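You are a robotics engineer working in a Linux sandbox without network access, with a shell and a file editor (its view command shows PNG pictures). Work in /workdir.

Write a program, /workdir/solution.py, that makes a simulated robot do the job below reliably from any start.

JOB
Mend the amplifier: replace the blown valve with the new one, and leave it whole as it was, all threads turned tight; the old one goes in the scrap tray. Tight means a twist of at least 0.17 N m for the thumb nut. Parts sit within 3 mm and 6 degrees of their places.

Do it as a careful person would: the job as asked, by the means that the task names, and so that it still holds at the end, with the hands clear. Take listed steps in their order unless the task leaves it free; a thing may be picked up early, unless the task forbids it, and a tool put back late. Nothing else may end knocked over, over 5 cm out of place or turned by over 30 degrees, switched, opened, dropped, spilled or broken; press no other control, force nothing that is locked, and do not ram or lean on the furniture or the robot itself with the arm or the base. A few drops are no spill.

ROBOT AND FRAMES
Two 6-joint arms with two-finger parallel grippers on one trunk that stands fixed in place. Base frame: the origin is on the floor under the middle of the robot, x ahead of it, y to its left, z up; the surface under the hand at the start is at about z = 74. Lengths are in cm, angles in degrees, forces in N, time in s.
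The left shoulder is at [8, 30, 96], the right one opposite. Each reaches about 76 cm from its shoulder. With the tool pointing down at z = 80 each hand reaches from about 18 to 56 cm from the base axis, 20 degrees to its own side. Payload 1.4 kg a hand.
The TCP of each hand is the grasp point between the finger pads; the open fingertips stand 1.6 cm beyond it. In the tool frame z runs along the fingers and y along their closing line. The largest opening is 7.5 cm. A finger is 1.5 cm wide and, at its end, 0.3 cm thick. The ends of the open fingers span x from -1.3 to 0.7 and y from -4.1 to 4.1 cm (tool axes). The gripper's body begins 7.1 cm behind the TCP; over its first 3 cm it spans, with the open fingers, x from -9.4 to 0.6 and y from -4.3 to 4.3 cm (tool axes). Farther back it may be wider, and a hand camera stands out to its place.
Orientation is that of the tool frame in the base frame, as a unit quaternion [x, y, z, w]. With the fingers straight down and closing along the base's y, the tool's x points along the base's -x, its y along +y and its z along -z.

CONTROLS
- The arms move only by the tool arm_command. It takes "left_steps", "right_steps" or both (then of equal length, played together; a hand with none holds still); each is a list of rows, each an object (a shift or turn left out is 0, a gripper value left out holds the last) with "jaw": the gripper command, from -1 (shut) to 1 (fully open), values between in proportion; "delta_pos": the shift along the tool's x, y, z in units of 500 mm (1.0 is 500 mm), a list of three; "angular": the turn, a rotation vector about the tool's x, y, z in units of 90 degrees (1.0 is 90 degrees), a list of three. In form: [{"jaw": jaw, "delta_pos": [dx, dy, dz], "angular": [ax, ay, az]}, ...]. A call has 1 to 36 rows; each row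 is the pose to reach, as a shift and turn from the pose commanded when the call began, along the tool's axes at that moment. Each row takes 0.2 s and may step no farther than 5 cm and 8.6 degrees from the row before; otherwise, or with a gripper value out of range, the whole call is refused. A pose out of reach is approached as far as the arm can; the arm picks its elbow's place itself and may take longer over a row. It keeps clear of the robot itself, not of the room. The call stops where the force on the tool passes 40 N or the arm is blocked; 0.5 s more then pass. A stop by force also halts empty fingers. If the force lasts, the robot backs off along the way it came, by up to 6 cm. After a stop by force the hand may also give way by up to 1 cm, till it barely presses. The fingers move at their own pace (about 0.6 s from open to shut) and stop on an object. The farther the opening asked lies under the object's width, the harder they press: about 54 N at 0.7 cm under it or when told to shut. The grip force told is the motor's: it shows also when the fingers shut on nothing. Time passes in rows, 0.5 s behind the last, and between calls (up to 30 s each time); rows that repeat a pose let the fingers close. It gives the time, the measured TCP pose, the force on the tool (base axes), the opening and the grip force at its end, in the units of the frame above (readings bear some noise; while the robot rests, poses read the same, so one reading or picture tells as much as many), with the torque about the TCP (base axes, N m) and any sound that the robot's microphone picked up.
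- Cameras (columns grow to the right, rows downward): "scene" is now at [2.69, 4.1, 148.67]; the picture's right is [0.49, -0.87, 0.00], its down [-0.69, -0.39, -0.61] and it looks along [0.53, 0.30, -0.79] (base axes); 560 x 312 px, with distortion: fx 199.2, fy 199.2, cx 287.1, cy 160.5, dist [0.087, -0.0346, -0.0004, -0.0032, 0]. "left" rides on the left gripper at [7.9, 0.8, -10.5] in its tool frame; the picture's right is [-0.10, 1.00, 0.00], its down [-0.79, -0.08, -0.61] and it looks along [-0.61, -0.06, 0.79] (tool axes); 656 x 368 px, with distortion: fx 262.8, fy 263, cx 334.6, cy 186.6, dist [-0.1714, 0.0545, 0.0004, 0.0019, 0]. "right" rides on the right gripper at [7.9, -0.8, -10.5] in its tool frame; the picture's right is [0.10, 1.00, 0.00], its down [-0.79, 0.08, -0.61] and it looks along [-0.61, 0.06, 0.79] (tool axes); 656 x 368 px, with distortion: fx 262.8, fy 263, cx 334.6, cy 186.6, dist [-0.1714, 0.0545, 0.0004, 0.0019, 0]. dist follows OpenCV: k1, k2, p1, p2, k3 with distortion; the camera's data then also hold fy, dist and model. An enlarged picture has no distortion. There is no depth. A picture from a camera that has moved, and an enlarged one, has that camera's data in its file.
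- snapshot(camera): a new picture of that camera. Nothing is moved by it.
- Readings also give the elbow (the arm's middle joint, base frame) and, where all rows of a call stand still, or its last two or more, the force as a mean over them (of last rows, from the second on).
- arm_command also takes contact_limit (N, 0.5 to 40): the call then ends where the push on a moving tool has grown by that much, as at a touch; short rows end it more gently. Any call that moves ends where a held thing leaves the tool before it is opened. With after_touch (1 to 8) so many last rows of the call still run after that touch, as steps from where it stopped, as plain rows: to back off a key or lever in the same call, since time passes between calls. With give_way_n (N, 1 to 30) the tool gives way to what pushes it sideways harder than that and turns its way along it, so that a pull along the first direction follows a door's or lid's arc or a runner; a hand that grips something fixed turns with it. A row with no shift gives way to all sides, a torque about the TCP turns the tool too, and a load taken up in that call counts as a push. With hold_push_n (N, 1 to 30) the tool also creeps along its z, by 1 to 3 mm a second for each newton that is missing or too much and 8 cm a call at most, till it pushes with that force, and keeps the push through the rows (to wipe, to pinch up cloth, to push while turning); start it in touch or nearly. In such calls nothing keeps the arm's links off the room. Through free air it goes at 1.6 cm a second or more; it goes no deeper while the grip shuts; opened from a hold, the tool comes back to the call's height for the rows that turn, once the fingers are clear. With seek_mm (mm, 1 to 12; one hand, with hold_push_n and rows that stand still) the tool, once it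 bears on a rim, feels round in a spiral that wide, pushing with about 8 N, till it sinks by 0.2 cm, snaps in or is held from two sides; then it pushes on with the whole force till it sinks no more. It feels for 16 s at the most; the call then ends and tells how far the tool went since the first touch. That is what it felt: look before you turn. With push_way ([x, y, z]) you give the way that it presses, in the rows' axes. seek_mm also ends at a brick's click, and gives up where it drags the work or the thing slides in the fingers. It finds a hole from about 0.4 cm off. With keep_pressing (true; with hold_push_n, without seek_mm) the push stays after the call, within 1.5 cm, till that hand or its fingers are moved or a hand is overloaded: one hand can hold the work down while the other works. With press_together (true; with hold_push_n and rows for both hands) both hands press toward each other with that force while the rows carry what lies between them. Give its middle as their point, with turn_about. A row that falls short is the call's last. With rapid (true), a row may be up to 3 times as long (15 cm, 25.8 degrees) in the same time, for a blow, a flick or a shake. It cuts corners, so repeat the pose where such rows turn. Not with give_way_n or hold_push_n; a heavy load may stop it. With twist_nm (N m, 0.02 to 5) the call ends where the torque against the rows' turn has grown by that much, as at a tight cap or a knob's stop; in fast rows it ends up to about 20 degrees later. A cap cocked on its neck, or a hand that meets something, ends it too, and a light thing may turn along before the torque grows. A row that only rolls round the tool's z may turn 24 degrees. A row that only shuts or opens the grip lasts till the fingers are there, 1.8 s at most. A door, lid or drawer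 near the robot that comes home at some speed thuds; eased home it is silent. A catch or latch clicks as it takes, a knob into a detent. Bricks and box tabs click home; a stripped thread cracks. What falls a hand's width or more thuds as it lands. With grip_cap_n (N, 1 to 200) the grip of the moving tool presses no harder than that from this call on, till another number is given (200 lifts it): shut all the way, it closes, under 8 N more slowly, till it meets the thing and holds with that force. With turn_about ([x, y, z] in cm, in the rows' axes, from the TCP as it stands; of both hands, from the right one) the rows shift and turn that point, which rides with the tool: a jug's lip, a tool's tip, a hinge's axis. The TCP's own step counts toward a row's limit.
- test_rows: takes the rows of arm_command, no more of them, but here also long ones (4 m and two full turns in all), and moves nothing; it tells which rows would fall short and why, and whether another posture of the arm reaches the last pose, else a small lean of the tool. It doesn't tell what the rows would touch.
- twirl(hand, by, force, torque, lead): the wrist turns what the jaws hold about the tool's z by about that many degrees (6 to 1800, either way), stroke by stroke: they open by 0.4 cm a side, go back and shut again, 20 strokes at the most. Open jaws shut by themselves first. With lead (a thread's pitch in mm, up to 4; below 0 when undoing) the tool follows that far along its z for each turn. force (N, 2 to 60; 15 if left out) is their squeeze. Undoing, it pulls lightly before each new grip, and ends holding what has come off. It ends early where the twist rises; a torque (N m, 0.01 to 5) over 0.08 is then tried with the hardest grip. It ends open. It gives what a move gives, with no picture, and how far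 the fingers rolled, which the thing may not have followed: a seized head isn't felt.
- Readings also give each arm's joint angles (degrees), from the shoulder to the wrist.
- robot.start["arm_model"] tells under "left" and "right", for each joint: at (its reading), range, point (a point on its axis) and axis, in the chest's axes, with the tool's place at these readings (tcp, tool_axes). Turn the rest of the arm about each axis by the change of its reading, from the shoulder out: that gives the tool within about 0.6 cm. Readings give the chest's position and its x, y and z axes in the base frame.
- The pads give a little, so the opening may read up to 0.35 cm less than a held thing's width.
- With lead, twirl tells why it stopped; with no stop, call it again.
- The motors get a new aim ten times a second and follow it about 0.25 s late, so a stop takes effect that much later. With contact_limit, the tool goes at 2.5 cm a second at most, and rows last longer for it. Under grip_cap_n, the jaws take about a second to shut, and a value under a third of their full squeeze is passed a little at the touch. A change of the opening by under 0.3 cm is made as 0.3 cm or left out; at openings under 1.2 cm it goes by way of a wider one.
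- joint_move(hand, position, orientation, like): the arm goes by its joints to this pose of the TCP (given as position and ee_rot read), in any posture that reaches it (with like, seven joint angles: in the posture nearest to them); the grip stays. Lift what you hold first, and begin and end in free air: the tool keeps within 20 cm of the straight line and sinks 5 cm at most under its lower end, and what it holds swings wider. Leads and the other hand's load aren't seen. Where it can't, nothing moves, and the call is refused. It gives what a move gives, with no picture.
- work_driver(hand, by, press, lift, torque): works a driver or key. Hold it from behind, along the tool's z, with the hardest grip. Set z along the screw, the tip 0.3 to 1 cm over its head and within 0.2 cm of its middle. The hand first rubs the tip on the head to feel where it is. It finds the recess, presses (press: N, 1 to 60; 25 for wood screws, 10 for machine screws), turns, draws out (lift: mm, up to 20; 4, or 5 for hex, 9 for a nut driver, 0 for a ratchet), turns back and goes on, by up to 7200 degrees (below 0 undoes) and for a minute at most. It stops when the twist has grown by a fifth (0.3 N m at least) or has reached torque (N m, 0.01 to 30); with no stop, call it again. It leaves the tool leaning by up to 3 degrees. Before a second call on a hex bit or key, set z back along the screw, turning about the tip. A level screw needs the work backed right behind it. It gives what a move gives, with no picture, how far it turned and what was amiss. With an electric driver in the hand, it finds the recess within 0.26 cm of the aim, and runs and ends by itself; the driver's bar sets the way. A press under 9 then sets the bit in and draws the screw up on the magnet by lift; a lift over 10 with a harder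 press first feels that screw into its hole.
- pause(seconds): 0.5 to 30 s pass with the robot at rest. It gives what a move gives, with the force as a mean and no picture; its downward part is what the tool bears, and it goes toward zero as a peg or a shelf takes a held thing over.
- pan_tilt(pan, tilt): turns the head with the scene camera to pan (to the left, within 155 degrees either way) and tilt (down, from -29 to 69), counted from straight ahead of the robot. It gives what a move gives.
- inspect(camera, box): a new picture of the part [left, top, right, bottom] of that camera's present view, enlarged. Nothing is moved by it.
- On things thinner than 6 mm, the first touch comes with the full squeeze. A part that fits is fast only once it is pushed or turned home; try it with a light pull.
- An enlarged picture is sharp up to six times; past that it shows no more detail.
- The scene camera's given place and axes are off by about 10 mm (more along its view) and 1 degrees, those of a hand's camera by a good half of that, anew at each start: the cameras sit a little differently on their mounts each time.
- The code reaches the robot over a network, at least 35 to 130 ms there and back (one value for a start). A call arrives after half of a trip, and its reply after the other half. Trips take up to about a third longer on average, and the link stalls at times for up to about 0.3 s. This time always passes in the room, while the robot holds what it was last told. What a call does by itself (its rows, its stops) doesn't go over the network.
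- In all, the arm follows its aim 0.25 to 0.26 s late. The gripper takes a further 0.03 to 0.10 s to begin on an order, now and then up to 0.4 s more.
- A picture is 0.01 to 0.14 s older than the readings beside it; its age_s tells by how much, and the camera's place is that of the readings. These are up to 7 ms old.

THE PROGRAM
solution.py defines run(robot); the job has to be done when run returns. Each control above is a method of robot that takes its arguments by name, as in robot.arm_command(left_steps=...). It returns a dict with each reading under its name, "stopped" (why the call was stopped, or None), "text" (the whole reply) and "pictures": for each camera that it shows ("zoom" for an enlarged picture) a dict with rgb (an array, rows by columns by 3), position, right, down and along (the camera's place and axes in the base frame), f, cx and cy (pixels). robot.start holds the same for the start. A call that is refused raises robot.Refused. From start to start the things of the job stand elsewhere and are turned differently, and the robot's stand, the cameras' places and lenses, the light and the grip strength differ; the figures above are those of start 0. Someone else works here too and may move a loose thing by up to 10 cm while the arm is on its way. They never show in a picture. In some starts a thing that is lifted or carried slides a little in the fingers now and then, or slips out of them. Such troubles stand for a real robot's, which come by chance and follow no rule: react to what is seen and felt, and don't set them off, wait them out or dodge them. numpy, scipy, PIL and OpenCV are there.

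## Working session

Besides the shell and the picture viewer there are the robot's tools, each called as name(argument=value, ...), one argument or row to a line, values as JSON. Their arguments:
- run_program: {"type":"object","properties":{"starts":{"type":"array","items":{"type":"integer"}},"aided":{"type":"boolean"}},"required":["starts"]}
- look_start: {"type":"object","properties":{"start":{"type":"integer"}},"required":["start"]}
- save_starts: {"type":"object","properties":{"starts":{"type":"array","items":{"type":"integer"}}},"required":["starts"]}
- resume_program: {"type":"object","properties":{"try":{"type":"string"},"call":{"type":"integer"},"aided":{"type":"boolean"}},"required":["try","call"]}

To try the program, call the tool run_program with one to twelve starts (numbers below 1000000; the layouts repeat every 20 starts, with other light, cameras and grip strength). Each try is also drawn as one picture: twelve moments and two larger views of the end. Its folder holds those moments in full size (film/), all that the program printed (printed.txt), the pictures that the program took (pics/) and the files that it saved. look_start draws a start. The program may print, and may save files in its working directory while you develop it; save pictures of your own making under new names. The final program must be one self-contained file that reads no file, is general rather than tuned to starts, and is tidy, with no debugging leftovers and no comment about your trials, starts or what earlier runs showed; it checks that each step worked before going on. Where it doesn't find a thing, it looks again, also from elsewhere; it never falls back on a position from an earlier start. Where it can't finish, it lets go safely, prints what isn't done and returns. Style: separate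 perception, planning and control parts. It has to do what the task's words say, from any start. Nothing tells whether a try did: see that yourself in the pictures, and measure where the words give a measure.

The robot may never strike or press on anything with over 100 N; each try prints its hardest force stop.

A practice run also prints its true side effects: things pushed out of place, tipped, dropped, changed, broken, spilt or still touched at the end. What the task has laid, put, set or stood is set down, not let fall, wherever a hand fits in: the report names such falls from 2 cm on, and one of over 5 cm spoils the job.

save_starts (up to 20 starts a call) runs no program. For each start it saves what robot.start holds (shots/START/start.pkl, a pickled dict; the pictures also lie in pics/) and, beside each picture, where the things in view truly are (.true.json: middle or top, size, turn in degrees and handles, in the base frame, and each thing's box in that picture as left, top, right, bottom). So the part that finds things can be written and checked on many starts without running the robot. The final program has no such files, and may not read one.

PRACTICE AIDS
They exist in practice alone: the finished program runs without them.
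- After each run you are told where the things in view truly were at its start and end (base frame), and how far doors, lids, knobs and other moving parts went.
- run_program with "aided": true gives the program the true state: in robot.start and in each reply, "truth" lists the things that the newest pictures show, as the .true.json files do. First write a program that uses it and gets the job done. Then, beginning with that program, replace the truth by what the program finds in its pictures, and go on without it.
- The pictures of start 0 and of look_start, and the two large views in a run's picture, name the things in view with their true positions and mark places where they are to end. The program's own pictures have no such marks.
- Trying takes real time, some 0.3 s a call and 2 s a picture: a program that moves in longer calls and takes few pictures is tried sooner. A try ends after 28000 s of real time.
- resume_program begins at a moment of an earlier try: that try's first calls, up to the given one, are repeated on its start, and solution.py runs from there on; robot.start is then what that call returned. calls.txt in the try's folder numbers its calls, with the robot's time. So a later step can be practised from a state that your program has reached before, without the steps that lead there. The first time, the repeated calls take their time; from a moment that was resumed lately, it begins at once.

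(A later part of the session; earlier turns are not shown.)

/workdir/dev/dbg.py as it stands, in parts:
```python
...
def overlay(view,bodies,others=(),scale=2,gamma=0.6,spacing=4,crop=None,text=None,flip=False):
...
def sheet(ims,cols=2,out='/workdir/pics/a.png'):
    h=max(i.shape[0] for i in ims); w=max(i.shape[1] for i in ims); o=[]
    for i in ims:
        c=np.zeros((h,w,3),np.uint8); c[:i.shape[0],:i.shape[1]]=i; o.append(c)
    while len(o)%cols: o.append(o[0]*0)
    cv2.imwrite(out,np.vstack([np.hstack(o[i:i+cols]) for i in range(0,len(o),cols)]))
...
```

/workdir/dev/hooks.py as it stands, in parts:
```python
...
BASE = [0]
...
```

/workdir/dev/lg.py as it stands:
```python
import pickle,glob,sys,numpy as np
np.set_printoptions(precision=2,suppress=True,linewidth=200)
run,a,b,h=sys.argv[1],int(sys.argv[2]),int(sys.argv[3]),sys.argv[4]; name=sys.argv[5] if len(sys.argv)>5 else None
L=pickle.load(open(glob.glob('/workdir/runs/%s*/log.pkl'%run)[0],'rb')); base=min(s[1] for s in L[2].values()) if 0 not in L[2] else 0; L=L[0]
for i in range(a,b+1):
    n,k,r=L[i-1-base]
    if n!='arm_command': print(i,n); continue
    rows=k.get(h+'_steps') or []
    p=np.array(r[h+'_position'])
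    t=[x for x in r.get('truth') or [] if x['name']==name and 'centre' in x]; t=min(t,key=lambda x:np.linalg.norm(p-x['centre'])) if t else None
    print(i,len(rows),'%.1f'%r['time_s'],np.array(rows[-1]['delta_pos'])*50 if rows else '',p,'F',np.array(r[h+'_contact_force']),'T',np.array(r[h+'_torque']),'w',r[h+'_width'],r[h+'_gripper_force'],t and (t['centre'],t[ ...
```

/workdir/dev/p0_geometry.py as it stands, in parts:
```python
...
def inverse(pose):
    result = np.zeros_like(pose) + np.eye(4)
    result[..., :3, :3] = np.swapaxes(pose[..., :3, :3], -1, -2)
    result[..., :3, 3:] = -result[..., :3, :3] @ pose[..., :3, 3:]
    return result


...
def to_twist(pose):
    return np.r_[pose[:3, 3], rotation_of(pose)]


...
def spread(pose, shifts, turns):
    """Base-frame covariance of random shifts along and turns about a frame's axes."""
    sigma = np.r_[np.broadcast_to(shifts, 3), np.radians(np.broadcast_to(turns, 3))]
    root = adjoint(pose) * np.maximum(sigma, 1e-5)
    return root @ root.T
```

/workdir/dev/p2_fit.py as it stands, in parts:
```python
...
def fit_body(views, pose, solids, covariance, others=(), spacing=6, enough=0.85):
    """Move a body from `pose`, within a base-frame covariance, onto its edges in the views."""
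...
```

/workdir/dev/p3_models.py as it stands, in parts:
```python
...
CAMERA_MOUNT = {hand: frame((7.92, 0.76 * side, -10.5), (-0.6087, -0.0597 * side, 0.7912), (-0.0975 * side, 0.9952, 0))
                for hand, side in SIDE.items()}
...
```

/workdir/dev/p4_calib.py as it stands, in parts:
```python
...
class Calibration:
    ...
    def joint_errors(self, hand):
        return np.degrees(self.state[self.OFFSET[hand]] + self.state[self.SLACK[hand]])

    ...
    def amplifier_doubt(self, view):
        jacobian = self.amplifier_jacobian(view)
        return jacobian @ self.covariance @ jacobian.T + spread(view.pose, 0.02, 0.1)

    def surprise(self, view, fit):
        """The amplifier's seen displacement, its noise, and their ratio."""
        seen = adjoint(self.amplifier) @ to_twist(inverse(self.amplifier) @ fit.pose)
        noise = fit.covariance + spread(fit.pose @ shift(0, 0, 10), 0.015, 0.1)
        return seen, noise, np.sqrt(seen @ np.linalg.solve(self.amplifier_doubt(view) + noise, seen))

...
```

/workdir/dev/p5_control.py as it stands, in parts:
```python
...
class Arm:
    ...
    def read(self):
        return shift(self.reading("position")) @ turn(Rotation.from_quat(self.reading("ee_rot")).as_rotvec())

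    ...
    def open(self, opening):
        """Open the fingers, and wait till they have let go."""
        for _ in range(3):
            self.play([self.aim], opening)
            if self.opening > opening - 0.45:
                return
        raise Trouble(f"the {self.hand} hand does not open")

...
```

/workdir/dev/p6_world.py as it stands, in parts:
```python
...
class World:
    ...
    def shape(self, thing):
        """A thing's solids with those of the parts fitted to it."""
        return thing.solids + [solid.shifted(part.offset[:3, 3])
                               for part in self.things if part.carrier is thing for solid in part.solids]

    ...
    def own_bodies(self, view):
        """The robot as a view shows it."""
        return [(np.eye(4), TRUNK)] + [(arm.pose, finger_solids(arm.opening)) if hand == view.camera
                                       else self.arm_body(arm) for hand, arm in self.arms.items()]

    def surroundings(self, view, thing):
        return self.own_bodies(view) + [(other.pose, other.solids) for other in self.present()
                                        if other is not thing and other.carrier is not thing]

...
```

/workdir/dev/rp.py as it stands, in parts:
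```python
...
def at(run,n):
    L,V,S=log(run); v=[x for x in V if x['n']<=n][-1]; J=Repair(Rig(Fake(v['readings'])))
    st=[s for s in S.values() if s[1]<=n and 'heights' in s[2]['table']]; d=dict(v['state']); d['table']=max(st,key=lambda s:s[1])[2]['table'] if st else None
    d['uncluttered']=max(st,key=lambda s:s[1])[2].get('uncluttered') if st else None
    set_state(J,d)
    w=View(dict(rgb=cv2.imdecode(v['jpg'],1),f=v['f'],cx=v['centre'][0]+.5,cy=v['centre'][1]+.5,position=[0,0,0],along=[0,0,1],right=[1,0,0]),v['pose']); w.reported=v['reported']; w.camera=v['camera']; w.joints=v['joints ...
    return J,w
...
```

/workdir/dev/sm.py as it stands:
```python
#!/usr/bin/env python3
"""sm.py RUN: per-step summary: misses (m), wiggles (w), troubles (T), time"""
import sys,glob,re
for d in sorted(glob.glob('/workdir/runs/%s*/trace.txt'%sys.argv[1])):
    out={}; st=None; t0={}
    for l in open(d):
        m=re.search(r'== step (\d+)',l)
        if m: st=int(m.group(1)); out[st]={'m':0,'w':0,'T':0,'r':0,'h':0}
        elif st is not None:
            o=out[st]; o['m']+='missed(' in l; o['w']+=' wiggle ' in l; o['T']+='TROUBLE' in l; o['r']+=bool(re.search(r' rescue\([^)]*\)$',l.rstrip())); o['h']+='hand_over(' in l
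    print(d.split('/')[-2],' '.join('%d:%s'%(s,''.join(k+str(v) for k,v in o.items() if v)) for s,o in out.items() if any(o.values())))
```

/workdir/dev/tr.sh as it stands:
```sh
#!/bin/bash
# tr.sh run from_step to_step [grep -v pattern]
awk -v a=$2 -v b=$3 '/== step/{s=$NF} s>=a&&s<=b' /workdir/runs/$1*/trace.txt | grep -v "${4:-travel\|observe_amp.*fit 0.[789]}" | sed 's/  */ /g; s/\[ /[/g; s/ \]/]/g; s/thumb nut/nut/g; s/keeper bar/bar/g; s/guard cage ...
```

run_program(
  starts=[50,52,53,55,56,57,59,41],
  aided=true,
)

```text
start 50: the program ran to its end; ended at 922 s after 619 calls; force stops 0; side effects: none; picture: runs/033_start50/film.png
truly, at the start (base frame, cm): valve amplifier middle [47.3, -28.7, 82.6], turned -149.0 degrees; guard cage middle [45.3, -25.4, 85.7], turned -149.0 degrees; new valve middle [56.4, -40.9, 75.5], turned -44.0 degrees; valve shield middle [45.3, -25.4, 83.8], turned -149.0 degrees; thumb nut middle [51.1, -21.9, 90.6], turned -149.0 degrees; thumb nut middle [39.5, -29.0, 90.6], turned -149.0 degrees; scrap tray top [26.1, -48.4, 74.4], turned 45.0 degrees; scrap tray middle [26.1, -48.4, 75.5], turned -135.0 degrees; valve stand middle [36.4, -57.9, 74.9], turned -135.0 degrees; transistor middle [10.4, -67.0, 74.7], turned -135.0 degrees
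truly, at the end (base frame, cm): valve amplifier middle [47.2, -28.7, 82.6], turned -149.0 degrees; guard cage middle [45.2, -25.4, 85.7], turned -149.0 degrees; valve shield middle [45.3, -25.4, 83.8], turned -149.0 degrees; thumb nut middle [51.1, -21.9, 90.6], turned -42.0 degrees; thumb nut middle [39.5, -29.0, 90.6], turned -113.0 degrees; blown valve middle [26.4, -48.2, 76.0], turned 114.0 degrees; scrap tray top [26.1, -48.4, 74.4], turned 45.0 degrees; scrap tray middle [26.1, -48.4, 75.5], turned -135.0 degrees; valve stand middle [36.4, -57.9, 74.9], turned -135.0 degrees; transistor middle [10.4, -67.0, 74.7], turned -135.0 degrees; white jack socket middle [14.7, -71.1, 74.7], turned -135.0 degrees; black jack socket middle [18.8, -75.6, 74.7], turned -135.0 degrees; yellow potentiometer middle [6.0, -71.3, 75.7], turned -135.0 degrees; blue potentiometer middle [10.3, -75.6, 75.7], turned -135.0 degrees; red potentiometer middle [14.5, -79.8, 75.7], turned -135.0 degrees; circuit board middle [4.2, -79.5, 75.6], turned -135.0 degrees
undone: [] time 921.5

start 52: the program ran to its end; ended at 978 s after 676 calls; force stops 0; side effects: none; picture: runs/033_start52/film.png
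truly, at the start (base frame, cm): valve amplifier middle [47.6, 15.2, 82.6], turned -69.0 degrees; guard cage middle [44.0, 13.9, 85.7], turned -69.0 degrees; new valve middle [64.6, -3.5, 75.5], turned -141.0 degrees; valve shield middle [44.0, 13.9, 83.8], turned -69.0 degrees; thumb nut middle [41.6, 20.2, 90.6], turned -69.0 degrees; thumb nut middle [46.4, 7.5, 90.6], turned -69.0 degrees; scrap tray top [69.7, -16.3, 74.4], turned 135.0 degrees; scrap tray middle [69.7, -16.3, 75.5], turned -45.0 degrees; leaflet middle [76.6, 29.9, 87.3], turned -35.0 degrees
truly, at the end (base frame, cm): valve amplifier middle [47.5, 15.2, 82.6], turned -70.0 degrees; guard cage middle [44.0, 13.9, 85.7], turned -69.0 degrees; valve shield middle [43.9, 13.9, 83.8], turned -69.0 degrees; thumb nut middle [30.0, 24.5, 75.2], turned -116.0 degrees; thumb nut middle [46.3, 7.5, 90.6], turned -115.0 degrees; blown valve middle [70.6, -16.1, 76.0], turned -97.0 degrees; scrap tray top [69.7, -16.3, 74.4], turned 135.0 degrees
While tightening a thumb nut: the left arm was stopped (stopped in row 12 (left hand): the held thing left the tool; the commanded pose is now the measured one).
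While tightening a thumb nut: the left arm was stopped (stopped in row 1 (left hand): the held thing left the tool; the commanded pose is now the measured one).
While tightening a thumb nut: the left arm was stopped (stopped in row 1 (left hand): the held thing left the tool; the commanded pose is now the measured one).
While tightening a thumb nut: the left arm was stopped (stopped in row 1 (left hand): the held thing left the tool; the commanded pose is now the measured one).
While tightening a thumb nut: the left arm was stopped (stopped in row 1 (left hand): the held thing left the tool; the commanded pose is now the measured one).
While tightening a thumb nut: the left arm was stopped (stopped in row 1 (left hand): the held thing left the tool; the commanded pose is now the measured one).
undone: ['tightening a thumb nut', 'checking the amplifier'] time 978.3

start 53: the program ran to its end; ended at 925 s after 605 calls; force stops 0; side effects: none; picture: runs/033_start53/film.png
truly, at the start (base frame, cm): valve amplifier middle [46.6, 26.5, 82.6], turned -71.0 degrees; guard cage middle [43.0, 25.2, 85.7], turned -71.0 degrees; new valve middle [44.4, 5.4, 75.5], turned -139.0 degrees; valve shield middle [43.0, 25.2, 83.8], turned -71.0 degrees; thumb nut middle [45.2, 18.8, 90.6], turned -71.0 degrees; scrap tray top [42.7, -5.8, 74.4], turned 90.0 degrees; transistor middle [44.7, -30.0, 74.7], turned -90.0 degrees; transistor middle [38.7, -36.2, 74.7], turned -90.0 degrees; yellow potentiometer middle [44.7, -36.2, 75.7], turned -90.0 degrees; white jack socket middle [50.7, -29.8, 74.7], turned -90.0 degrees; blue potentiometer middle [50.7, -36.2, 75.7], turned -90.0 degrees; pedal battery middle [37.7, -43.2, 74.8], turned -90.0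 degrees; circuit board middle [49.2, -43.2, 75.6], turned -90.0 degrees; parts rest middle [49.2, -43.2, 74.6], turned -90.0 degrees; black jack socket middle [56.7, -30.2, 74.7], turned -90.0 degrees; red potentiometer middle [56.7, -36.2, 75.7], turned -90.0 degrees
truly, at the end (base frame, cm): valve amplifier middle [46.6, 26.5, 82.6], turned -71.0 degrees; guard cage middle [43.1, 25.3, 85.7], turned -71.0 degrees; new valve middle [43.0, 25.2, 83.5], turned 178.0 degrees; valve shield middle [43.0, 25.2, 83.8], turned -72.0 degrees; thumb nut middle [40.8, 31.7, 90.6], turned -74.0 degrees; thumb nut middle [45.2, 18.8, 90.6], turned -136.0 degrees; blown valve middle [42.5, -5.7, 76.0], turned -28.0 degrees; scrap tray top [42.7, -5.8, 74.4], turned 90.0 degrees; pedal battery middle [37.7, -43.2, 74.8], turned -90.0 degrees; pedal base middle [49.2, -54.0, 75.0], turned -90.0 degrees; pedal cover middle [49.2, -64.8, 75.5], turned -90.0 degrees; circuit board middle [49.2, -43.2, 75.6], turned -90.0 degrees; yellow potentiometer middle [44.7, -36.2, 75.7], turned -90.0 degrees; parts rest middle [49.2, -43.2, 74.6], turned -90.0 degrees; blue potentiometer middle [50.7, -36.2, 75.7], turned -90.0 degrees
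undone: [] time 924.5

start 55: the program ran to its end; ended at 402 s after 278 calls; force stops 1, the hardest at 40 N; side effects: none; picture: runs/033_start55/film.png
truly, at the start (base frame, cm): valve amplifier middle [51.2, -24.5, 82.6], turned -138.0 degrees; guard cage middle [48.7, -21.7, 85.7], turned -138.0 degrees; new valve middle [32.3, -45.1, 75.5], turned 144.0 degrees; valve shield middle [48.7, -21.7, 83.8], turned -138.0 degrees; thumb nut middle [53.8, -17.1, 90.6], turned -138.0 degrees; thumb nut middle [43.6, -26.2, 90.6], turned -138.0 degrees; scrap tray top [22.6, -44.9, 74.4], turned 45.0 degrees; scrap tray middle [22.6, -44.9, 75.5], turned -135.0 degrees; valve stand middle [41.7, -44.1, 74.9], turned -120.0 degrees; white jack socket middle [11.2, -67.6, 74.7], turned -135.0 degrees
truly, at the end (base frame, cm): valve amplifier middle [51.3, -23.6, 82.6], turned -143.0 degrees; guard cage middle [48.9, -20.6, 85.7], turned -143.0 degrees; new valve middle [32.3, -45.1, 75.5], turned 144.0 degrees; valve shield middle [49.0, -20.6, 83.8], turned -143.0 degrees; thumb nut middle [32.1, -32.4, 74.6], turned -152.0 degrees; thumb nut middle [36.1, -37.5, 74.6], turned 175.0 degrees; scrap tray top [22.6, -44.9, 74.4], turned 45.0 degrees; scrap tray middle [22.6, -44.9, 75.5], turned -135.0 degrees; white jack socket middle [11.2, -67.6, 74.7], turned -135.0 degrees; black jack socket middle [15.2, -72.0, 74.7], turned -135.0 degrees; valve stand middle [41.7, -44.1, 74.9], turned -120.0 degrees; blue potentiometer middle [6.7, -72.1, 75.7], turned -135.0 degrees; red potentiometer middle [11.0, -76.3, 75.7], turned -135.0 degrees; yellow potentiometer middle [2.5, -67.8, 75.7], turned -135.0 degrees; circuit board middle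 [0.7, -75.9, 75.6], turned -135.0 degrees; parts rest middle [0.7, -75.9, 74.6], turned -135.0 degrees
While taking off the thumb nut: the right arm was stopped (stopped in row 4 (right hand): the force on the tool passed its limit at 40 N (the readings are from after the stop); the commanded pose is now the measured one).
While taking off the guard cage: found no way to put the guard cage aside.
While taking off the guard cage: found no way to put the guard cage aside.
While taking off the guard cage: found no way to put the guard cage aside.
While taking off the guard cage: found no way to put the guard cage aside.
While taking off the guard cage: found no way to put the guard cage aside.
While taking off the guard cage: found no way to put the guard cage aside.
undone: ['taking off the guard cage', 'taking off the keeper bar', 'taking off the valve shield', 'scrapping the blown valve', 'fitting the new valve', 'fitting the valve shield', 'fitting the keeper bar', 'fitting the guard cage', 'tightening a thumb nut', 'tightening a thumb nut', 'checking the amplifier'] time 401.8

start 56: the program ran to its end; ended at 927 s after 578 calls; force stops 0; side effects: none; picture: runs/033_start56/film.png
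truly, at the start (base frame, cm): valve amplifier middle [46.9, 31.2, 82.6], turned -71.0 degrees; keeper bar middle [43.3, 30.0, 88.6], turned -71.0 degrees; guard cage middle [43.3, 30.0, 85.7], turned -71.0 degrees; new valve middle [56.3, 12.0, 75.5], turned 111.0 degrees; valve shield middle [43.3, 30.0, 83.8], turned -71.0 degrees; thumb nut middle [41.1, 36.4, 90.6], turned -71.0 degrees; thumb nut middle [45.4, 23.5, 90.6], turned -71.0 degrees; scrap tray top [41.9, 2.0, 74.4], turned -30.0 degrees; transistor middle [44.7, -30.0, 74.7], turned -90.0 degrees; transistor middle [38.7, -36.2, 74.7], turned -90.0 degrees; yellow potentiometer middle [44.7, -36.2, 75.7], turned -90.0 degrees; white jack socket middle [50.7, -29.8, 74.7], turned -90.0 degrees; blue potentiometer middle [50.7, -36.2, 75.7], turned -90.0 degrees; pedal battery middle [37.7, -43.2, 74.8], turned -90.0 degrees; circuit board middle [49.2, -43.2, 75.6], turned -90.0 degrees; parts rest middle [49.2, -43.2, 74.6], turned -90.0 degrees
truly, at the end (base frame, cm): valve amplifier middle [46.9, 31.2, 82.6], turned -71.0 degrees; keeper bar middle [43.3, 29.9, 88.6], turned -71.0 degrees; guard cage middle [43.3, 30.0, 85.7], turned -71.0 degrees; new valve middle [43.3, 30.0, 83.5], turned 166.0 degrees; valve shield middle [43.3, 30.0, 83.8], turned -72.0 degrees; thumb nut middle [41.1, 36.4, 90.6], turned 162.0 degrees; thumb nut middle [45.4, 23.5, 90.6], turned -109.0 degrees; blown valve middle [42.3, 2.4, 76.0], turned -45.0 degrees; scrap tray top [41.9, 2.0, 74.4], turned -30.0 degrees; pedal battery middle [37.7, -43.2, 74.8], turned -90.0 degrees; pedal base middle [49.2, -54.0, 75.0], turned -90.0 degrees; pedal cover middle [49.2, -64.8, 75.5], turned -90.0 degrees; circuit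 board middle [49.2, -43.2, 75.6], turned -90.0 degrees; yellow potentiometer middle [44.7, -36.2, 75.7], turned -90.0 degrees; parts rest middle [49.2, -43.2, 74.6], turned -90.0 degrees; blue potentiometer middle [50.7, -36.2, 75.7], turned -90.0 degrees
undone: [] time 926.4

start 57: the program ran to its end; ended at 410 s after 296 calls; force stops 0; side effects: none; picture: runs/033_start57/film.png
truly, at the start (base frame, cm): valve amplifier middle [48.8, 21.2, 82.6], turned -52.0 degrees; guard cage middle [45.8, 18.8, 85.7], turned -52.0 degrees; new valve middle [40.3, 7.8, 75.5], turned -102.0 degrees; valve shield middle [45.8, 18.8, 83.8], turned -52.0 degrees; thumb nut middle [41.6, 24.1, 90.6], turned -52.0 degrees; thumb nut middle [50.0, 13.5, 90.6], turned -52.0 degrees; scrap tray top [62.2, -6.4, 74.4], turned -34.0 degrees; scrap tray middle [62.2, -6.4, 75.5], turned 146.0 degrees; leaflet middle [73.4, 33.1, 87.3], turned -60.0 degrees; transistor middle [81.1, -25.0, 74.7], turned -45.0 degrees; transistor middle [81.2, -33.6, 74.7], turned -45.0 degrees
truly, at the end (base frame, cm): valve amplifier middle [48.8, 21.2, 82.6], turned -52.0 degrees; guard cage middle [45.8, 18.8, 85.7], turned -52.0 degrees; new valve middle [40.3, 7.8, 75.5], turned -102.0 degrees; valve shield middle [45.8, 18.8, 83.8], turned -52.0 degrees; thumb nut middle [31.0, 16.6, 74.6], turned -67.0 degrees; thumb nut middle [50.0, 13.5, 90.6], turned -52.0 degrees; scrap tray top [62.2, -6.4, 74.4], turned -34.0 degrees
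While taking off the thumb nut: the fingers lost the thumb nut.
While taking off the thumb nut: the fingers lost the thumb nut.
While taking off the thumb nut: the fingers lost the thumb nut.
While taking off the thumb nut: something keeps the fingers from the thumb nut.
While taking off the thumb nut: something keeps the fingers from the thumb nut.
While taking off the thumb nut: something keeps the fingers from the thumb nut.
While taking off the thumb nut: something keeps the fingers from the thumb nut.
While taking off the thumb nut: something keeps the fingers from the thumb nut.
While taking off the thumb nut: something keeps the fingers from the thumb nut.
undone: ['taking off the thumb nut', 'taking off the guard cage', 'taking off the keeper bar', 'taking off the valve shield', 'scrapping the blown valve', 'fitting the new valve', 'fitting the valve shield', 'fitting the keeper bar', 'fitting the guard cage', 'tightening a thumb nut', 'tightening a thumb nut', 'checking the amplifier'] time 410.0

start 59: the program ran to its end; ended at 1064 s after 684 calls; force stops 0; side effects: none; picture: runs/033_start59/film.png
truly, at the start (base frame, cm): valve amplifier middle [46.9, 10.2, 82.6], turned -85.0 degrees; guard cage middle [43.1, 9.9, 85.7], turned -85.0 degrees; new valve middle [72.8, -22.0, 75.6], turned -169.0 degrees; valve shield middle [43.1, 9.9, 83.8], turned -85.0 degrees; thumb nut middle [42.5, 16.7, 90.6], turned -85.0 degrees; thumb nut middle [43.7, 3.1, 90.6], turned -85.0 degrees; scrap tray top [61.2, -14.5, 74.4], turned -27.0 degrees; scrap tray middle [61.2, -14.5, 75.5], turned 153.0 degrees; leaflet middle [74.7, 27.0, 87.3], turned -56.0 degrees; valve stand middle [79.1, -13.1, 74.9], turned -45.0 degrees
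truly, at the end (base frame, cm): valve amplifier middle [46.9, 10.2, 82.6], turned -85.0 degrees; guard cage middle [43.0, 10.0, 85.7], turned -85.0 degrees; new valve middle [43.1, 9.9, 83.5], turned -57.0 degrees; valve shield middle [43.1, 9.9, 83.8], turned -85.0 degrees; thumb nut middle [42.5, 16.7, 90.6], turned -168.0 degrees; thumb nut middle [43.7, 3.1, 90.6], turned 174.0 degrees; blown valve middle [61.0, -14.2, 76.0], turned 48.0 degrees; scrap tray top [61.2, -14.5, 74.4], turned -27.0 degrees
While taking off the thumb nut: found no way to put the thumb nut aside.
While fitting the new valve: the right arm was stopped (stopped in row 6 (right hand): the arm was blocked; the commanded pose is now the measured one).
undone: [] time 1063.1

start 41: the program ran to its end; ended at 461 s after 326 calls; force stops 0; side effects: none; picture: runs/033_start41/film.png
truly, at the start (base frame, cm): valve amplifier middle [44.7, 15.1, 82.6], turned -63.0 degrees; guard cage middle [41.3, 13.3, 85.7], turned -63.0 degrees; new valve middle [80.1, -17.9, 75.6], turned -71.0 degrees; valve shield middle [41.3, 13.3, 83.8], turned -63.0 degrees; thumb nut middle [38.2, 19.4, 90.6], turned -63.0 degrees; thumb nut middle [44.4, 7.3, 90.6], turned -63.0 degrees; scrap tray top [63.5, -9.3, 74.4], turned -41.0 degrees; scrap tray middle [63.5, -9.3, 75.5], turned 139.0 degrees; leaflet middle [78.1, 28.1, 87.3], turned -52.0 degrees
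truly, at the end (base frame, cm): valve amplifier middle [44.7, 15.1, 82.6], turned -63.0 degrees; keeper bar middle [36.6, 29.4, 74.4], turned 30.0 degrees; guard cage middle [50.6, 42.2, 80.3], turned -134.0 degrees; new valve middle [80.1, -17.9, 75.6], turned -71.0 degrees; valve shield middle [33.6, 5.0, 78.4], turned -103.0 degrees; thumb nut middle [26.4, 15.8, 74.6], turned -116.0 degrees; thumb nut middle [29.5, 9.7, 74.6], turned -109.0 degrees; blown valve middle [63.7, -10.0, 76.0], turned -131.0 degrees; scrap tray top [63.5, -9.3, 74.4], turned -41.0 degrees
While fitting the new valve: found no way to get at the new valve.
While fitting the new valve: found no way to get at the new valve.
While fitting the new valve: found no way to get at the new valve.
While fitting the new valve: found no way to get at the new valve.
While fitting the new valve: found no way to get at the new valve.
While fitting the new valve: found no way to get at the new valve.
undone: ['fitting the new valve', 'fitting the valve shield', 'fitting the keeper bar', 'fitting the guard cage', 'tightening a thumb nut', 'tightening a thumb nut', 'checking the amplifier'] time 460.5
```

```bash
cd /workdir/dev; ./sm.py 033; W=200 ./tr.sh 033_start52 12 12 | head -40; n=$(grep -m1 "held thing" ../runs/033_start52/trace.txt | awk '{print $1}'); python3 lg.py 033_start52 $((n-3)) $((n+8)) left "thumb nut" | cut -c1-220
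```

```text
033_start41 6:h1 7:T6r6
033_start50 7:m7 9:w2 10:w1
033_start52 6:h1 7:h2 9:w2 10:w1 12:T6
033_start53 7:m1h1 9:m4w5 10:w1
033_start55 1:T1 3:T6
033_start56 7:m1h1 9:m2w3 10:w1
033_start57 1:T3 2:T6
033_start59 2:T1 7:T1h2 9:w2 10:w1 11:m1
 557 845.8 == step 12
 557 845.8 fit_nut(nut)
 557 845.8 bring(nut, ., l0)
 557 845.8 transfer(nut, .) -> l2 cost 6.1 
 557 845.8 grasp(nut, l2, @[44.1 35.4 74.])
 559 850.5 fit_resting(view559, nut, @[44.1 35.4 74.], 0.60, 4) -> fit 0.94/226 
 559 850.5 sight(nut, left) -> nut at [43.85 34.83 74.49] err [-0.05 0.03 -0.11] tilt 0.6/0 
 561 851.6 fit_resting(view561, nut, @[43.8 34.8 73.8], 0.60, 4) -> fit 0.93/243 
 561 851.6 sight(nut, left) -> nut at [43.86 34.82 74.49] err [-0.04 0.02 -0.11] tilt 0.6/0 
 564 853.3 fit_resting(view564, nut, @[43.9 34.8 73.8], 0.60, 4) -> fit 0.92/255 
 564 853.3 seems_moved(left, nut) -> False nut at [43.86 34.82 74.49] err [-0.04 0.02 -0.11] tilt 0.6/0 
 569 858.7 close 30 width 2.36 grip 26.8
 569 858.7 -> True nut at [43.86 34.82 74.49] err [-0.04 0.02 -0.11] tilt 0.6/0 
 569 858.7 lift(left, nut)
 571 861.2 -> nut at [43.72 34.67 78.45] err [-0.08 -0.13 -0.05] tilt 1.4/1 
 571 861.2 transfer(nut, .) -> l2 cost 3.9 
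 571 861.2 strokes(nut, l2) -> (l2,315,510) 
 571 861.2 mate(left, nut, @[42.1 20.6 89.9], 0.60)
 572 865.0 !! stopped: stopped in row 12 (left hand): the held thing left the tool; the commanded pose is now the measured one
 572 865.0 heard thud
 572 865.0 !! TROUBLE the left arm was stopped (stopped in row 12 (left hand): the held thing left the tool; the commanded pose is now the measured one)
 572 865.0 recover(nut)
 572 865.0 back_off()
 580 874.1 survey((amplifier), (nut))
 587 879.3 find_near(left, nut, @[46. 7.6 91.2]) -> nut at [45.39 7.86 91.84] err [-1.01 0.36 1.24] tilt 0.0/0 
 587 879.3 look_closely(nut) -> nut at [45.39 7.86 91.84] err [-1.01 0.36 1.24] tilt 0.0/0 
 587 879.3 find_near(scene, nut, @[46. 7.4 91.2]) -> nut at [45.39 7.86 91.84] err [-1.01 0.36 1.24] tilt 0.0/0 
 587 879.3 find_in(view583, nut) -> nut at [45.39 7.86 91.84] err [-1.01 0.36 1.24] tilt 0.0/0 
 591 884.1 fit_nut(nut)
 591 884.1 bring(nut, ., l0)
 591 884.1 transfer(nut, .) -> l0 cost 1.9 
 591 884.1 grasp(nut, l0, @[45.4 7.9 91.2])
 593 888.6 fit_resting(view593, nut, @[45.4 7.9 91.2], 0.60, 4) -> fit 0.98/203 
 593 888.6 sight(nut, left) -> nut at [46.74 7.79 90.98] err [0.34 0.29 0.38] tilt 0.7/0 
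 593 888.6 -> False nut at [46.74 7.79 90.98] err [0.34 0.29 0.38] tilt 0.7/0 
 593 888.6 transfer(nut, .) -> l2 cost 5.2 
 593 888.6 grasp(nut, l2, @[46.7 7.8 90.3])
 595 889.9 fit_resting(view595, nut, @[46.7 7.8 90.3], 0.60, 4) -> fit 0.95/214 
 595 889.9 sight(nut, left) -> nut at [47. 7.75 90.72] err [0.6 0.25 0.12] tilt 0.3/0 
 599 892.7 fit_resting(view599, nut, @[47. 7.8 90.1], 0.60, 4) -> fit 0.95/225 
569 1 858.7 [0. 0. 0.] [43.56 35.08 75.68] F [-0.2  0.3  0.7] T [ 0.    0.03 -0.01] w 2.36 26.8 ([43.9, 34.8, 74.6], 1.0, 0)  
570 4 860.0 [-0.85  0.09 -1.86] [43.47 35.   77.11] F [-1.9 -0.1 -1.8] T [ 0.   -0.07  0.02] w 2.36 26.4 ([43.8, 34.8, 76.1], 1.0, 1)  
571 3 861.2 [-0.81 -0.06 -2.37] [43.5  34.95 79.64] F [-0.9 -0.8 -2.5] T [-0.02 -0.06 -0.03] w 2.36 26.4 ([43.8, 34.8, 78.5], 1.0, 1)  
572 22 865.0 [-18.23  -5.39 -10.14] [37.8  30.93 94.17] F [-0.5 -0.3 -0.4] T [ 0.03 -0.02 -0.04] w 0.0 29.2 ([30.0, 24.5, 75.2], -116.0, 90) stopped in row 12 (left hand): the held thing left the tool; the commanded pose
573 1 865.8 [-0.  0.  0.] [37.8  30.92 94.18] F [ 0.1 -0.3  0.2] T [0.04 0.01 0.02] w 0.0 28.8 ([30.0, 24.5, 75.2], -116.0, 90)  
574 1 866.7 [0. 0. 0.] [37.8  30.93 94.18] F [ 0.   0.  -0.6] T [-0.02 -0.01  0.  ] w 3.5 0.1 ([30.0, 24.5, 75.2], -116.0, 90)  
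575 1 867.5 [-0.   -0.   -0.01] [37.8  30.93 94.18] F [-0.1  0.1 -0.4] T [-0.02  0.03 -0.01] w 3.5 0.1 ([30.0, 24.5, 75.2], -116.0, 90)  
576 21 872.3 [ 24.98   0.57 -14.36] [ 23.41  54.39 101.72] F [-0.3 -0.3 -2.9] T [ 0.05 -0.04 -0.02] w 3.5 0.1 ([30.0, 24.5, 75.2], -116.0, 90)  
577 0 873.0  [ 23.41  54.39 101.73] F [ 0.1 -0.1 -0.1] T [ 0.   -0.01 -0.03] w 3.5 0.0 ([30.0, 24.5, 75.2], -116.0, 90)  
578 pan_tilt
579 snapshot
580 inspect
```

```bash
cd /workdir/dev; W=200 ./tr.sh 033_start57 2 2 | head -50
```

```text
 207 304.4 == step 2
 207 304.4 take_off(nut)
 207 304.4 unscrew(nut)
 207 304.4 strokes(nut, None) -> (l0,295,490) 
 207 304.4 grasp(nut, l0, @[49.5 14.2 89.9])
 209 308.3 observe_amplifier(view209) -> None 
 213 312.7 !! TROUBLE something keeps the fingers from the nut
 213 312.7 recover(nut)
 213 312.7 back_off()
 216 318.7 survey((amplifier), ())
 223 321.8 take_off(nut)
 223 321.8 unscrew(nut)
 223 321.8 strokes(nut, None) -> (l0,295,490) 
 223 321.8 grasp(nut, l0, @[49.5 14.2 89.9])
 225 326.7 observe_amplifier(view225) -> None 
 229 331.3 !! TROUBLE something keeps the fingers from the nut
 229 331.3 recover(nut)
 229 331.3 back_off()
 232 337.1 survey((amplifier), ())
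 239 340.1 take_off(nut)
 239 340.1 unscrew(nut)
 239 340.1 strokes(nut, None) -> (l0,295,490) 
 239 340.1 grasp(nut, l0, @[49.5 14.2 89.9])
 241 345.0 observe_amplifier(view241) -> None 
 245 349.4 !! TROUBLE something keeps the fingers from the nut
 245 349.4 recover(nut)
 245 349.4 back_off()
 248 355.2 survey((amplifier), ())
 255 358.2 take_off(nut)
 255 358.2 unscrew(nut)
 255 358.2 strokes(nut, None) -> (l0,295,490) 
 255 358.2 grasp(nut, l0, @[49.5 14.2 89.9])
 257 363.2 observe_amplifier(view257) -> None 
 260 366.8 !! TROUBLE something keeps the fingers from the nut
 260 366.8 recover(nut)
 260 366.8 back_off()
 263 372.9 survey((amplifier), ())
 270 376.0 take_off(nut)
 270 376.0 unscrew(nut)
 270 376.0 strokes(nut, None) -> (l0,295,490) 
 270 376.0 grasp(nut, l0, @[49.5 14.2 89.9])
 272 380.9 observe_amplifier(view272) -> None 
 275 384.4 !! TROUBLE something keeps the fingers from the nut
 275 384.4 recover(nut)
 275 384.4 back_off()
 278 390.2 survey((amplifier), ())
 285 393.2 take_off(nut)
 285 393.2 unscrew(nut)
 285 393.2 strokes(nut, None) -> (l0,295,490) 
 285 393.2 grasp(nut, l0, @[49.5 14.2 89.9])
```

```bash
cd /workdir/dev; W=220 ./tr.sh 033_start57 0 1 "zzz" | grep -v "travel" | head -90
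```

```text
 0 0.0 == step 0
 0 0.0 prepare(None)
 0 0.0 wake()
 2 1.5 fit_fingers(view2, None) -> fit 0.90/200 
 4 3.3 fit_fingers(view4, fit 0.90/200) -> fit 0.83/212 
 7 7.2 fit_fingers(view7, None) -> fit 0.74/154 
 9 8.9 fit_fingers(view9, fit 0.74/154) -> fit 0.82/198 
 10 11.3 survey((amplifier))
 14 12.5 fit_resting(view14, amplifier, @[45. 18.7 74.], 0.80, 8) -> fit 0.95/638 
 14 12.5 observe_amplifier(view14) -> fit 0.96/535 
 14 12.5 find_near(scene, amplifier, @[43.7 18.7 74.]) -> 
 14 12.5 find_in(view13, amplifier) -> cpu 9.6
 17 23.7 calibrate(left)
 19 27.5 observe_amplifier(view19) -> fit 0.66/415 
 21 32.7 observe_amplifier(view21) -> None 
 23 36.0 observe_amplifier(view23) -> None 
 25 38.0 observe_amplifier(view25) -> fit 0.86/563 
 27 41.1 observe_amplifier(view27) -> None 
 29 44.7 observe_amplifier(view29) -> None 
 30 47.9 calibrate(right)
 32 52.6 observe_amplifier(view32) -> fit 0.90/822 
 34 55.8 observe_amplifier(view34) -> fit 0.92/682 
 36 57.8 observe_amplifier(view36) -> fit 0.91/799 
 37 62.8 survey((amplifier,tray,new), (valve stand))
 41 63.9 observe_amplifier(view41) -> fit 0.96/579 
 42 63.9 fit_resting(view42, tray, @[61.4 -5.3 74.], 0.80, 8) -> fit 0.86/103 
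 42 63.9 find_near(scene, tray, @[62. -5.9 74.]) -> tray at [61.66 -5.54 75.53] 
 42 63.9 find_in(view40, tray) -> tray at [61.66 -5.54 75.53] 
 43 63.9 fit_resting(view43, new, @[35.6 9.4 75.6], 0.80, 8) -> fit 0.91/87 
 43 63.9 fit_resting(view43, new, @[43. 7.3 75.6], 0.80, 8) -> fit 0.69/65 
 43 63.9 find_near(scene, new, @[35.6 9.4 75.6]) -> new at [39.61 8.51 75.48] err [-0.69 0.71 -0.02] tilt 92.1/92 
 43 63.9 find_in(view40, new) -> new at [39.61 8.51 75.48] err [-0.69 0.71 -0.02] tilt 92.1/92 cpu 2.1
 44 63.9 fit_resting(view44, valve stand, @[71.7 2.1 74.], 0.80, 8) -> fit 0.99/159 
 44 63.9 find_near(scene, valve stand, @[71.7 2.1 74.]) -> valve stand at [71.47 1.92 74.94] 
 44 63.9 find_in(view40, valve stand) -> valve stand at [71.47 1.92 74.94] 
 47 70.1 transfer(new, ., (nut,nut,cage,bar)) -> r29>l0 cost 15.1 cpu 2.4
 47 70.1 strokes(nut) -> (l0,295,505) 
 47 70.1 strokes(nut) -> (l0,295,490) 
 47 70.1 allot_spots() -> None cpu 5.8
 47 70.1 == step 1
 47 70.1 take_off(nut)
 47 70.1 unscrew(nut)
 47 70.1 strokes(nut, None) -> (l0,295,505) 
 47 70.1 grasp(nut, l0, @[41. 24.8 89.9])
 49 79.5 observe_amplifier(view49) -> None 
 50 79.5 observe_amplifier(view50) -> fit 0.95/559 
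 56 87.4 close 30 width 2.32 grip 28.4
 56 87.4 -> True nut at [40.97 24.75 90.58] err [-0.63 0.65 -0.02] tilt 0.0/0 
 57 87.4 observe_amplifier(view57) -> None 
 57 87.4 bias [0. 0. 0. 0. 0. 0.] nut at [40.97 24.75 90.58] err [-0.63 0.65 -0.02] tilt 0.0/0
 58 90.0 stroke (505,200) off [0.13 0.07 0.7] w 2.30 tz -0.05 [(90.7, 55.0, 0)] h 0.03
 62 94.3 observe_amplifier(view62) -> None 
 63 98.1 !! TROUBLE the fingers lost the nut
 63 98.1 recover(nut)
 63 98.1 back_off()
 68 106.9 survey((amplifier), ())
 72 108.0 observe_amplifier(view72) -> fit 0.95/574 
 75 109.9 take_off(nut)
 75 109.9 unscrew(nut)
 75 109.9 strokes(nut, None) -> (l0,295,505) 
 75 109.9 grasp(nut, l0, @[41. 24.7 90.])
 77 113.5 observe_amplifier(view77) -> None 
 78 113.5 observe_amplifier(view78) -> fit 0.94/558 
 83 120.4 close 30 width 2.39 grip 29.1
 83 120.4 -> True nut at [40.96 24.75 90.67] err [-0.64 0.65 -0.03] tilt 0.0/0 
 84 122.5 stroke (505,200) off [0.06 0.09 0.62] w 2.37 tz -0.10 [(90.7, -170.0, 0)] h 0.12
 90 128.5 observe_amplifier(view90) -> None 
 91 132.2 !! TROUBLE the fingers lost the nut
 91 132.2 recover(nut)
 91 132.2 back_off()
 96 141.7 survey((amplifier), ())
 100 142.8 observe_amplifier(view100) -> fit 0.95/573 
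 103 144.6 take_off(nut)
 103 144.6 unscrew(nut)
 103 144.6 strokes(nut, None) -> (l0,295,505) 
 103 144.6 grasp(nut, l0, @[41. 24.7 90.1])
 105 148.2 observe_amplifier(view105) -> None 
 106 148.2 observe_amplifier(view106) -> fit 0.94/556 
 114 157.8 close 30 width 2.37 grip 28.3
 114 157.8 -> True nut at [40.95 24.74 90.75] err [-0.65 0.64 0.05] tilt 0.0/0 
 115 159.8 stroke (505,200) off [0.28 0.04 0.51] w 2.30 tz -0.13 [(90.7, -90.0, 0)] h 0.20
 121 166.1 observe_amplifier(view121) -> None 
 122 169.9 !! TROUBLE the fingers lost the nut
 122 169.9 recover(nut)
 122 169.9 back_off()
 127 179.0 survey((amplifier), ())
 131 180.2 observe_amplifier(view131) -> fit 0.94/568 
 134 182.0 take_off(nut)
 134 182.0 unscrew(nut)
 134 182.0 strokes(nut, None) -> (l0,295,505) 
```

```bash
cd /workdir/dev; cat > /tmp/a.py <<'EOF'
exec(open('/workdir/dev/rp.py').read())
np.set_printoptions(precision=2,suppress=True,linewidth=200)
ims=[]
for n in (19,21,25,49):
    J,w=at('033_start57',n); W=J.world; c=J.calibration
    doubt=2*c.amplifier_doubt(w)+spread(w.pose,0.1,0.3)
    fit=fit_body([w],c.amplifier,W.shape(W.chassis),doubt,W.surroundings(w,W.chassis))
    print(n,fit.support,fit.amount,c.surprise(w,fit)[2],c.joint_errors('left'),c.state[c.BASE['left']], to_twist(inverse(CAMERA_MOUNT['left'])@c.mount['left'])*[1,1,1,57.3,57.3,57.3])
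    ims.append(overlay(w,[(fit.pose,W.shape(W.chassis))],W.own_bodies(w),text=str(n)))
sheet(ims,2)
EOF
OMP_NUM_THREADS=1 python3 /tmp/a.py; sed -n '/^def fit_body/,/^def /p' p2_fit.py
```

```text
19 0.6539746690427698 411.01 3.8790041333217657 [0. 0. 0. 0. 0. 0.] [0. 0. 0.] [-0.55 -0.85  0.73 -1.39 -0.27  0.15]
21 0.8165695328611134 455.36 10.16924166548241 [ 0.58  0.08 -1.04  4.02 -4.38  1.91] [0.3  0.11 0.39] [-0.55 -0.85  0.73 -1.39 -0.27  0.15]
25 0.8653456221198156 563.3399999999999 6.471035271950427 [ 0.58  0.08 -1.03  4.01 -4.38  1.91] [0.3  0.11 0.39] [-0.55 -0.85  0.73 -1.39 -0.27  0.15]
49 0.9015978285202598 644.3900000000001 9.091786324852784 [ 3.17 -1.6   0.31  3.71 -3.83  4.12] [ 0.83 -0.42  0.  ] [-0.55 -0.85  0.73 -1.39 -0.27  0.15]
def fit_body(views, pose, solids, covariance, others=(), spacing=6, enough=0.85):
    """Move a body from `pose`, within a base-frame covariance, onto its edges in the views."""
    prior = adjoint(inverse(pose)) @ covariance @ adjoint(inverse(pose)).T + 1e-10 * np.eye(6)

    def pose_problem(current, limit):
        edges = [Edges(view, current, solids, others, spacing * (1 if limit < 10 else 1.4)) for view in views]
        edges = [e for e in edges if len(e.points) >= 6]
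        if not edges:
            return None, 0
        reaches = [3 * np.sqrt(np.percentile(((e.jacobian @ prior) * e.jacobian).sum(1), 80)) + 3
                   for e in edges]
        reaches = [max(4.0, min(r, limit * r / max(reaches))) for r in reaches]
        scales = [max(1.0, r / 24) for r in reaches]
        for e, reach, scale in zip(edges, reaches, scales):
            e.search(reach, scale)
        return EdgeMatch(edges, scales, prior, to_twist(inverse(pose) @ current)), max(reaches)

    def settle(current, reach):
        for _ in range(7):
            problem, reach = pose_problem(current, reach / 2.2)
            if problem is None:
                return Fit(pose)
            if reach > 4:
                schedules = ((5, 4, 3, 2.5, 2, 1.5, 1.2, 1, 1), (2, 1.5, 1.2, 1, 1), (1, 1, 1))
            else:
                schedules = ((1.5, 1.2, 1, 0.8, 0.8, 0.8),)
            twist = max((problem.refine(np.zeros(6), s) for s in schedules), key=problem.score)
            current = current @ from_twist(twist)
            if reach <= 4 and np.abs(problem.jacobian @ twist).mean() < 0.3:
                break
        return problem.result(current, twist)

    best = Fit(pose)
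    first, first_reach = pose_problem(pose, np.inf)
    for guess in first.candidates() if first else ():
        fit = settle(pose @ from_twist(guess), first_reach)
        if fit.score > best.score:
            best = fit
        if best.support >= enough:
            break
    return best
```

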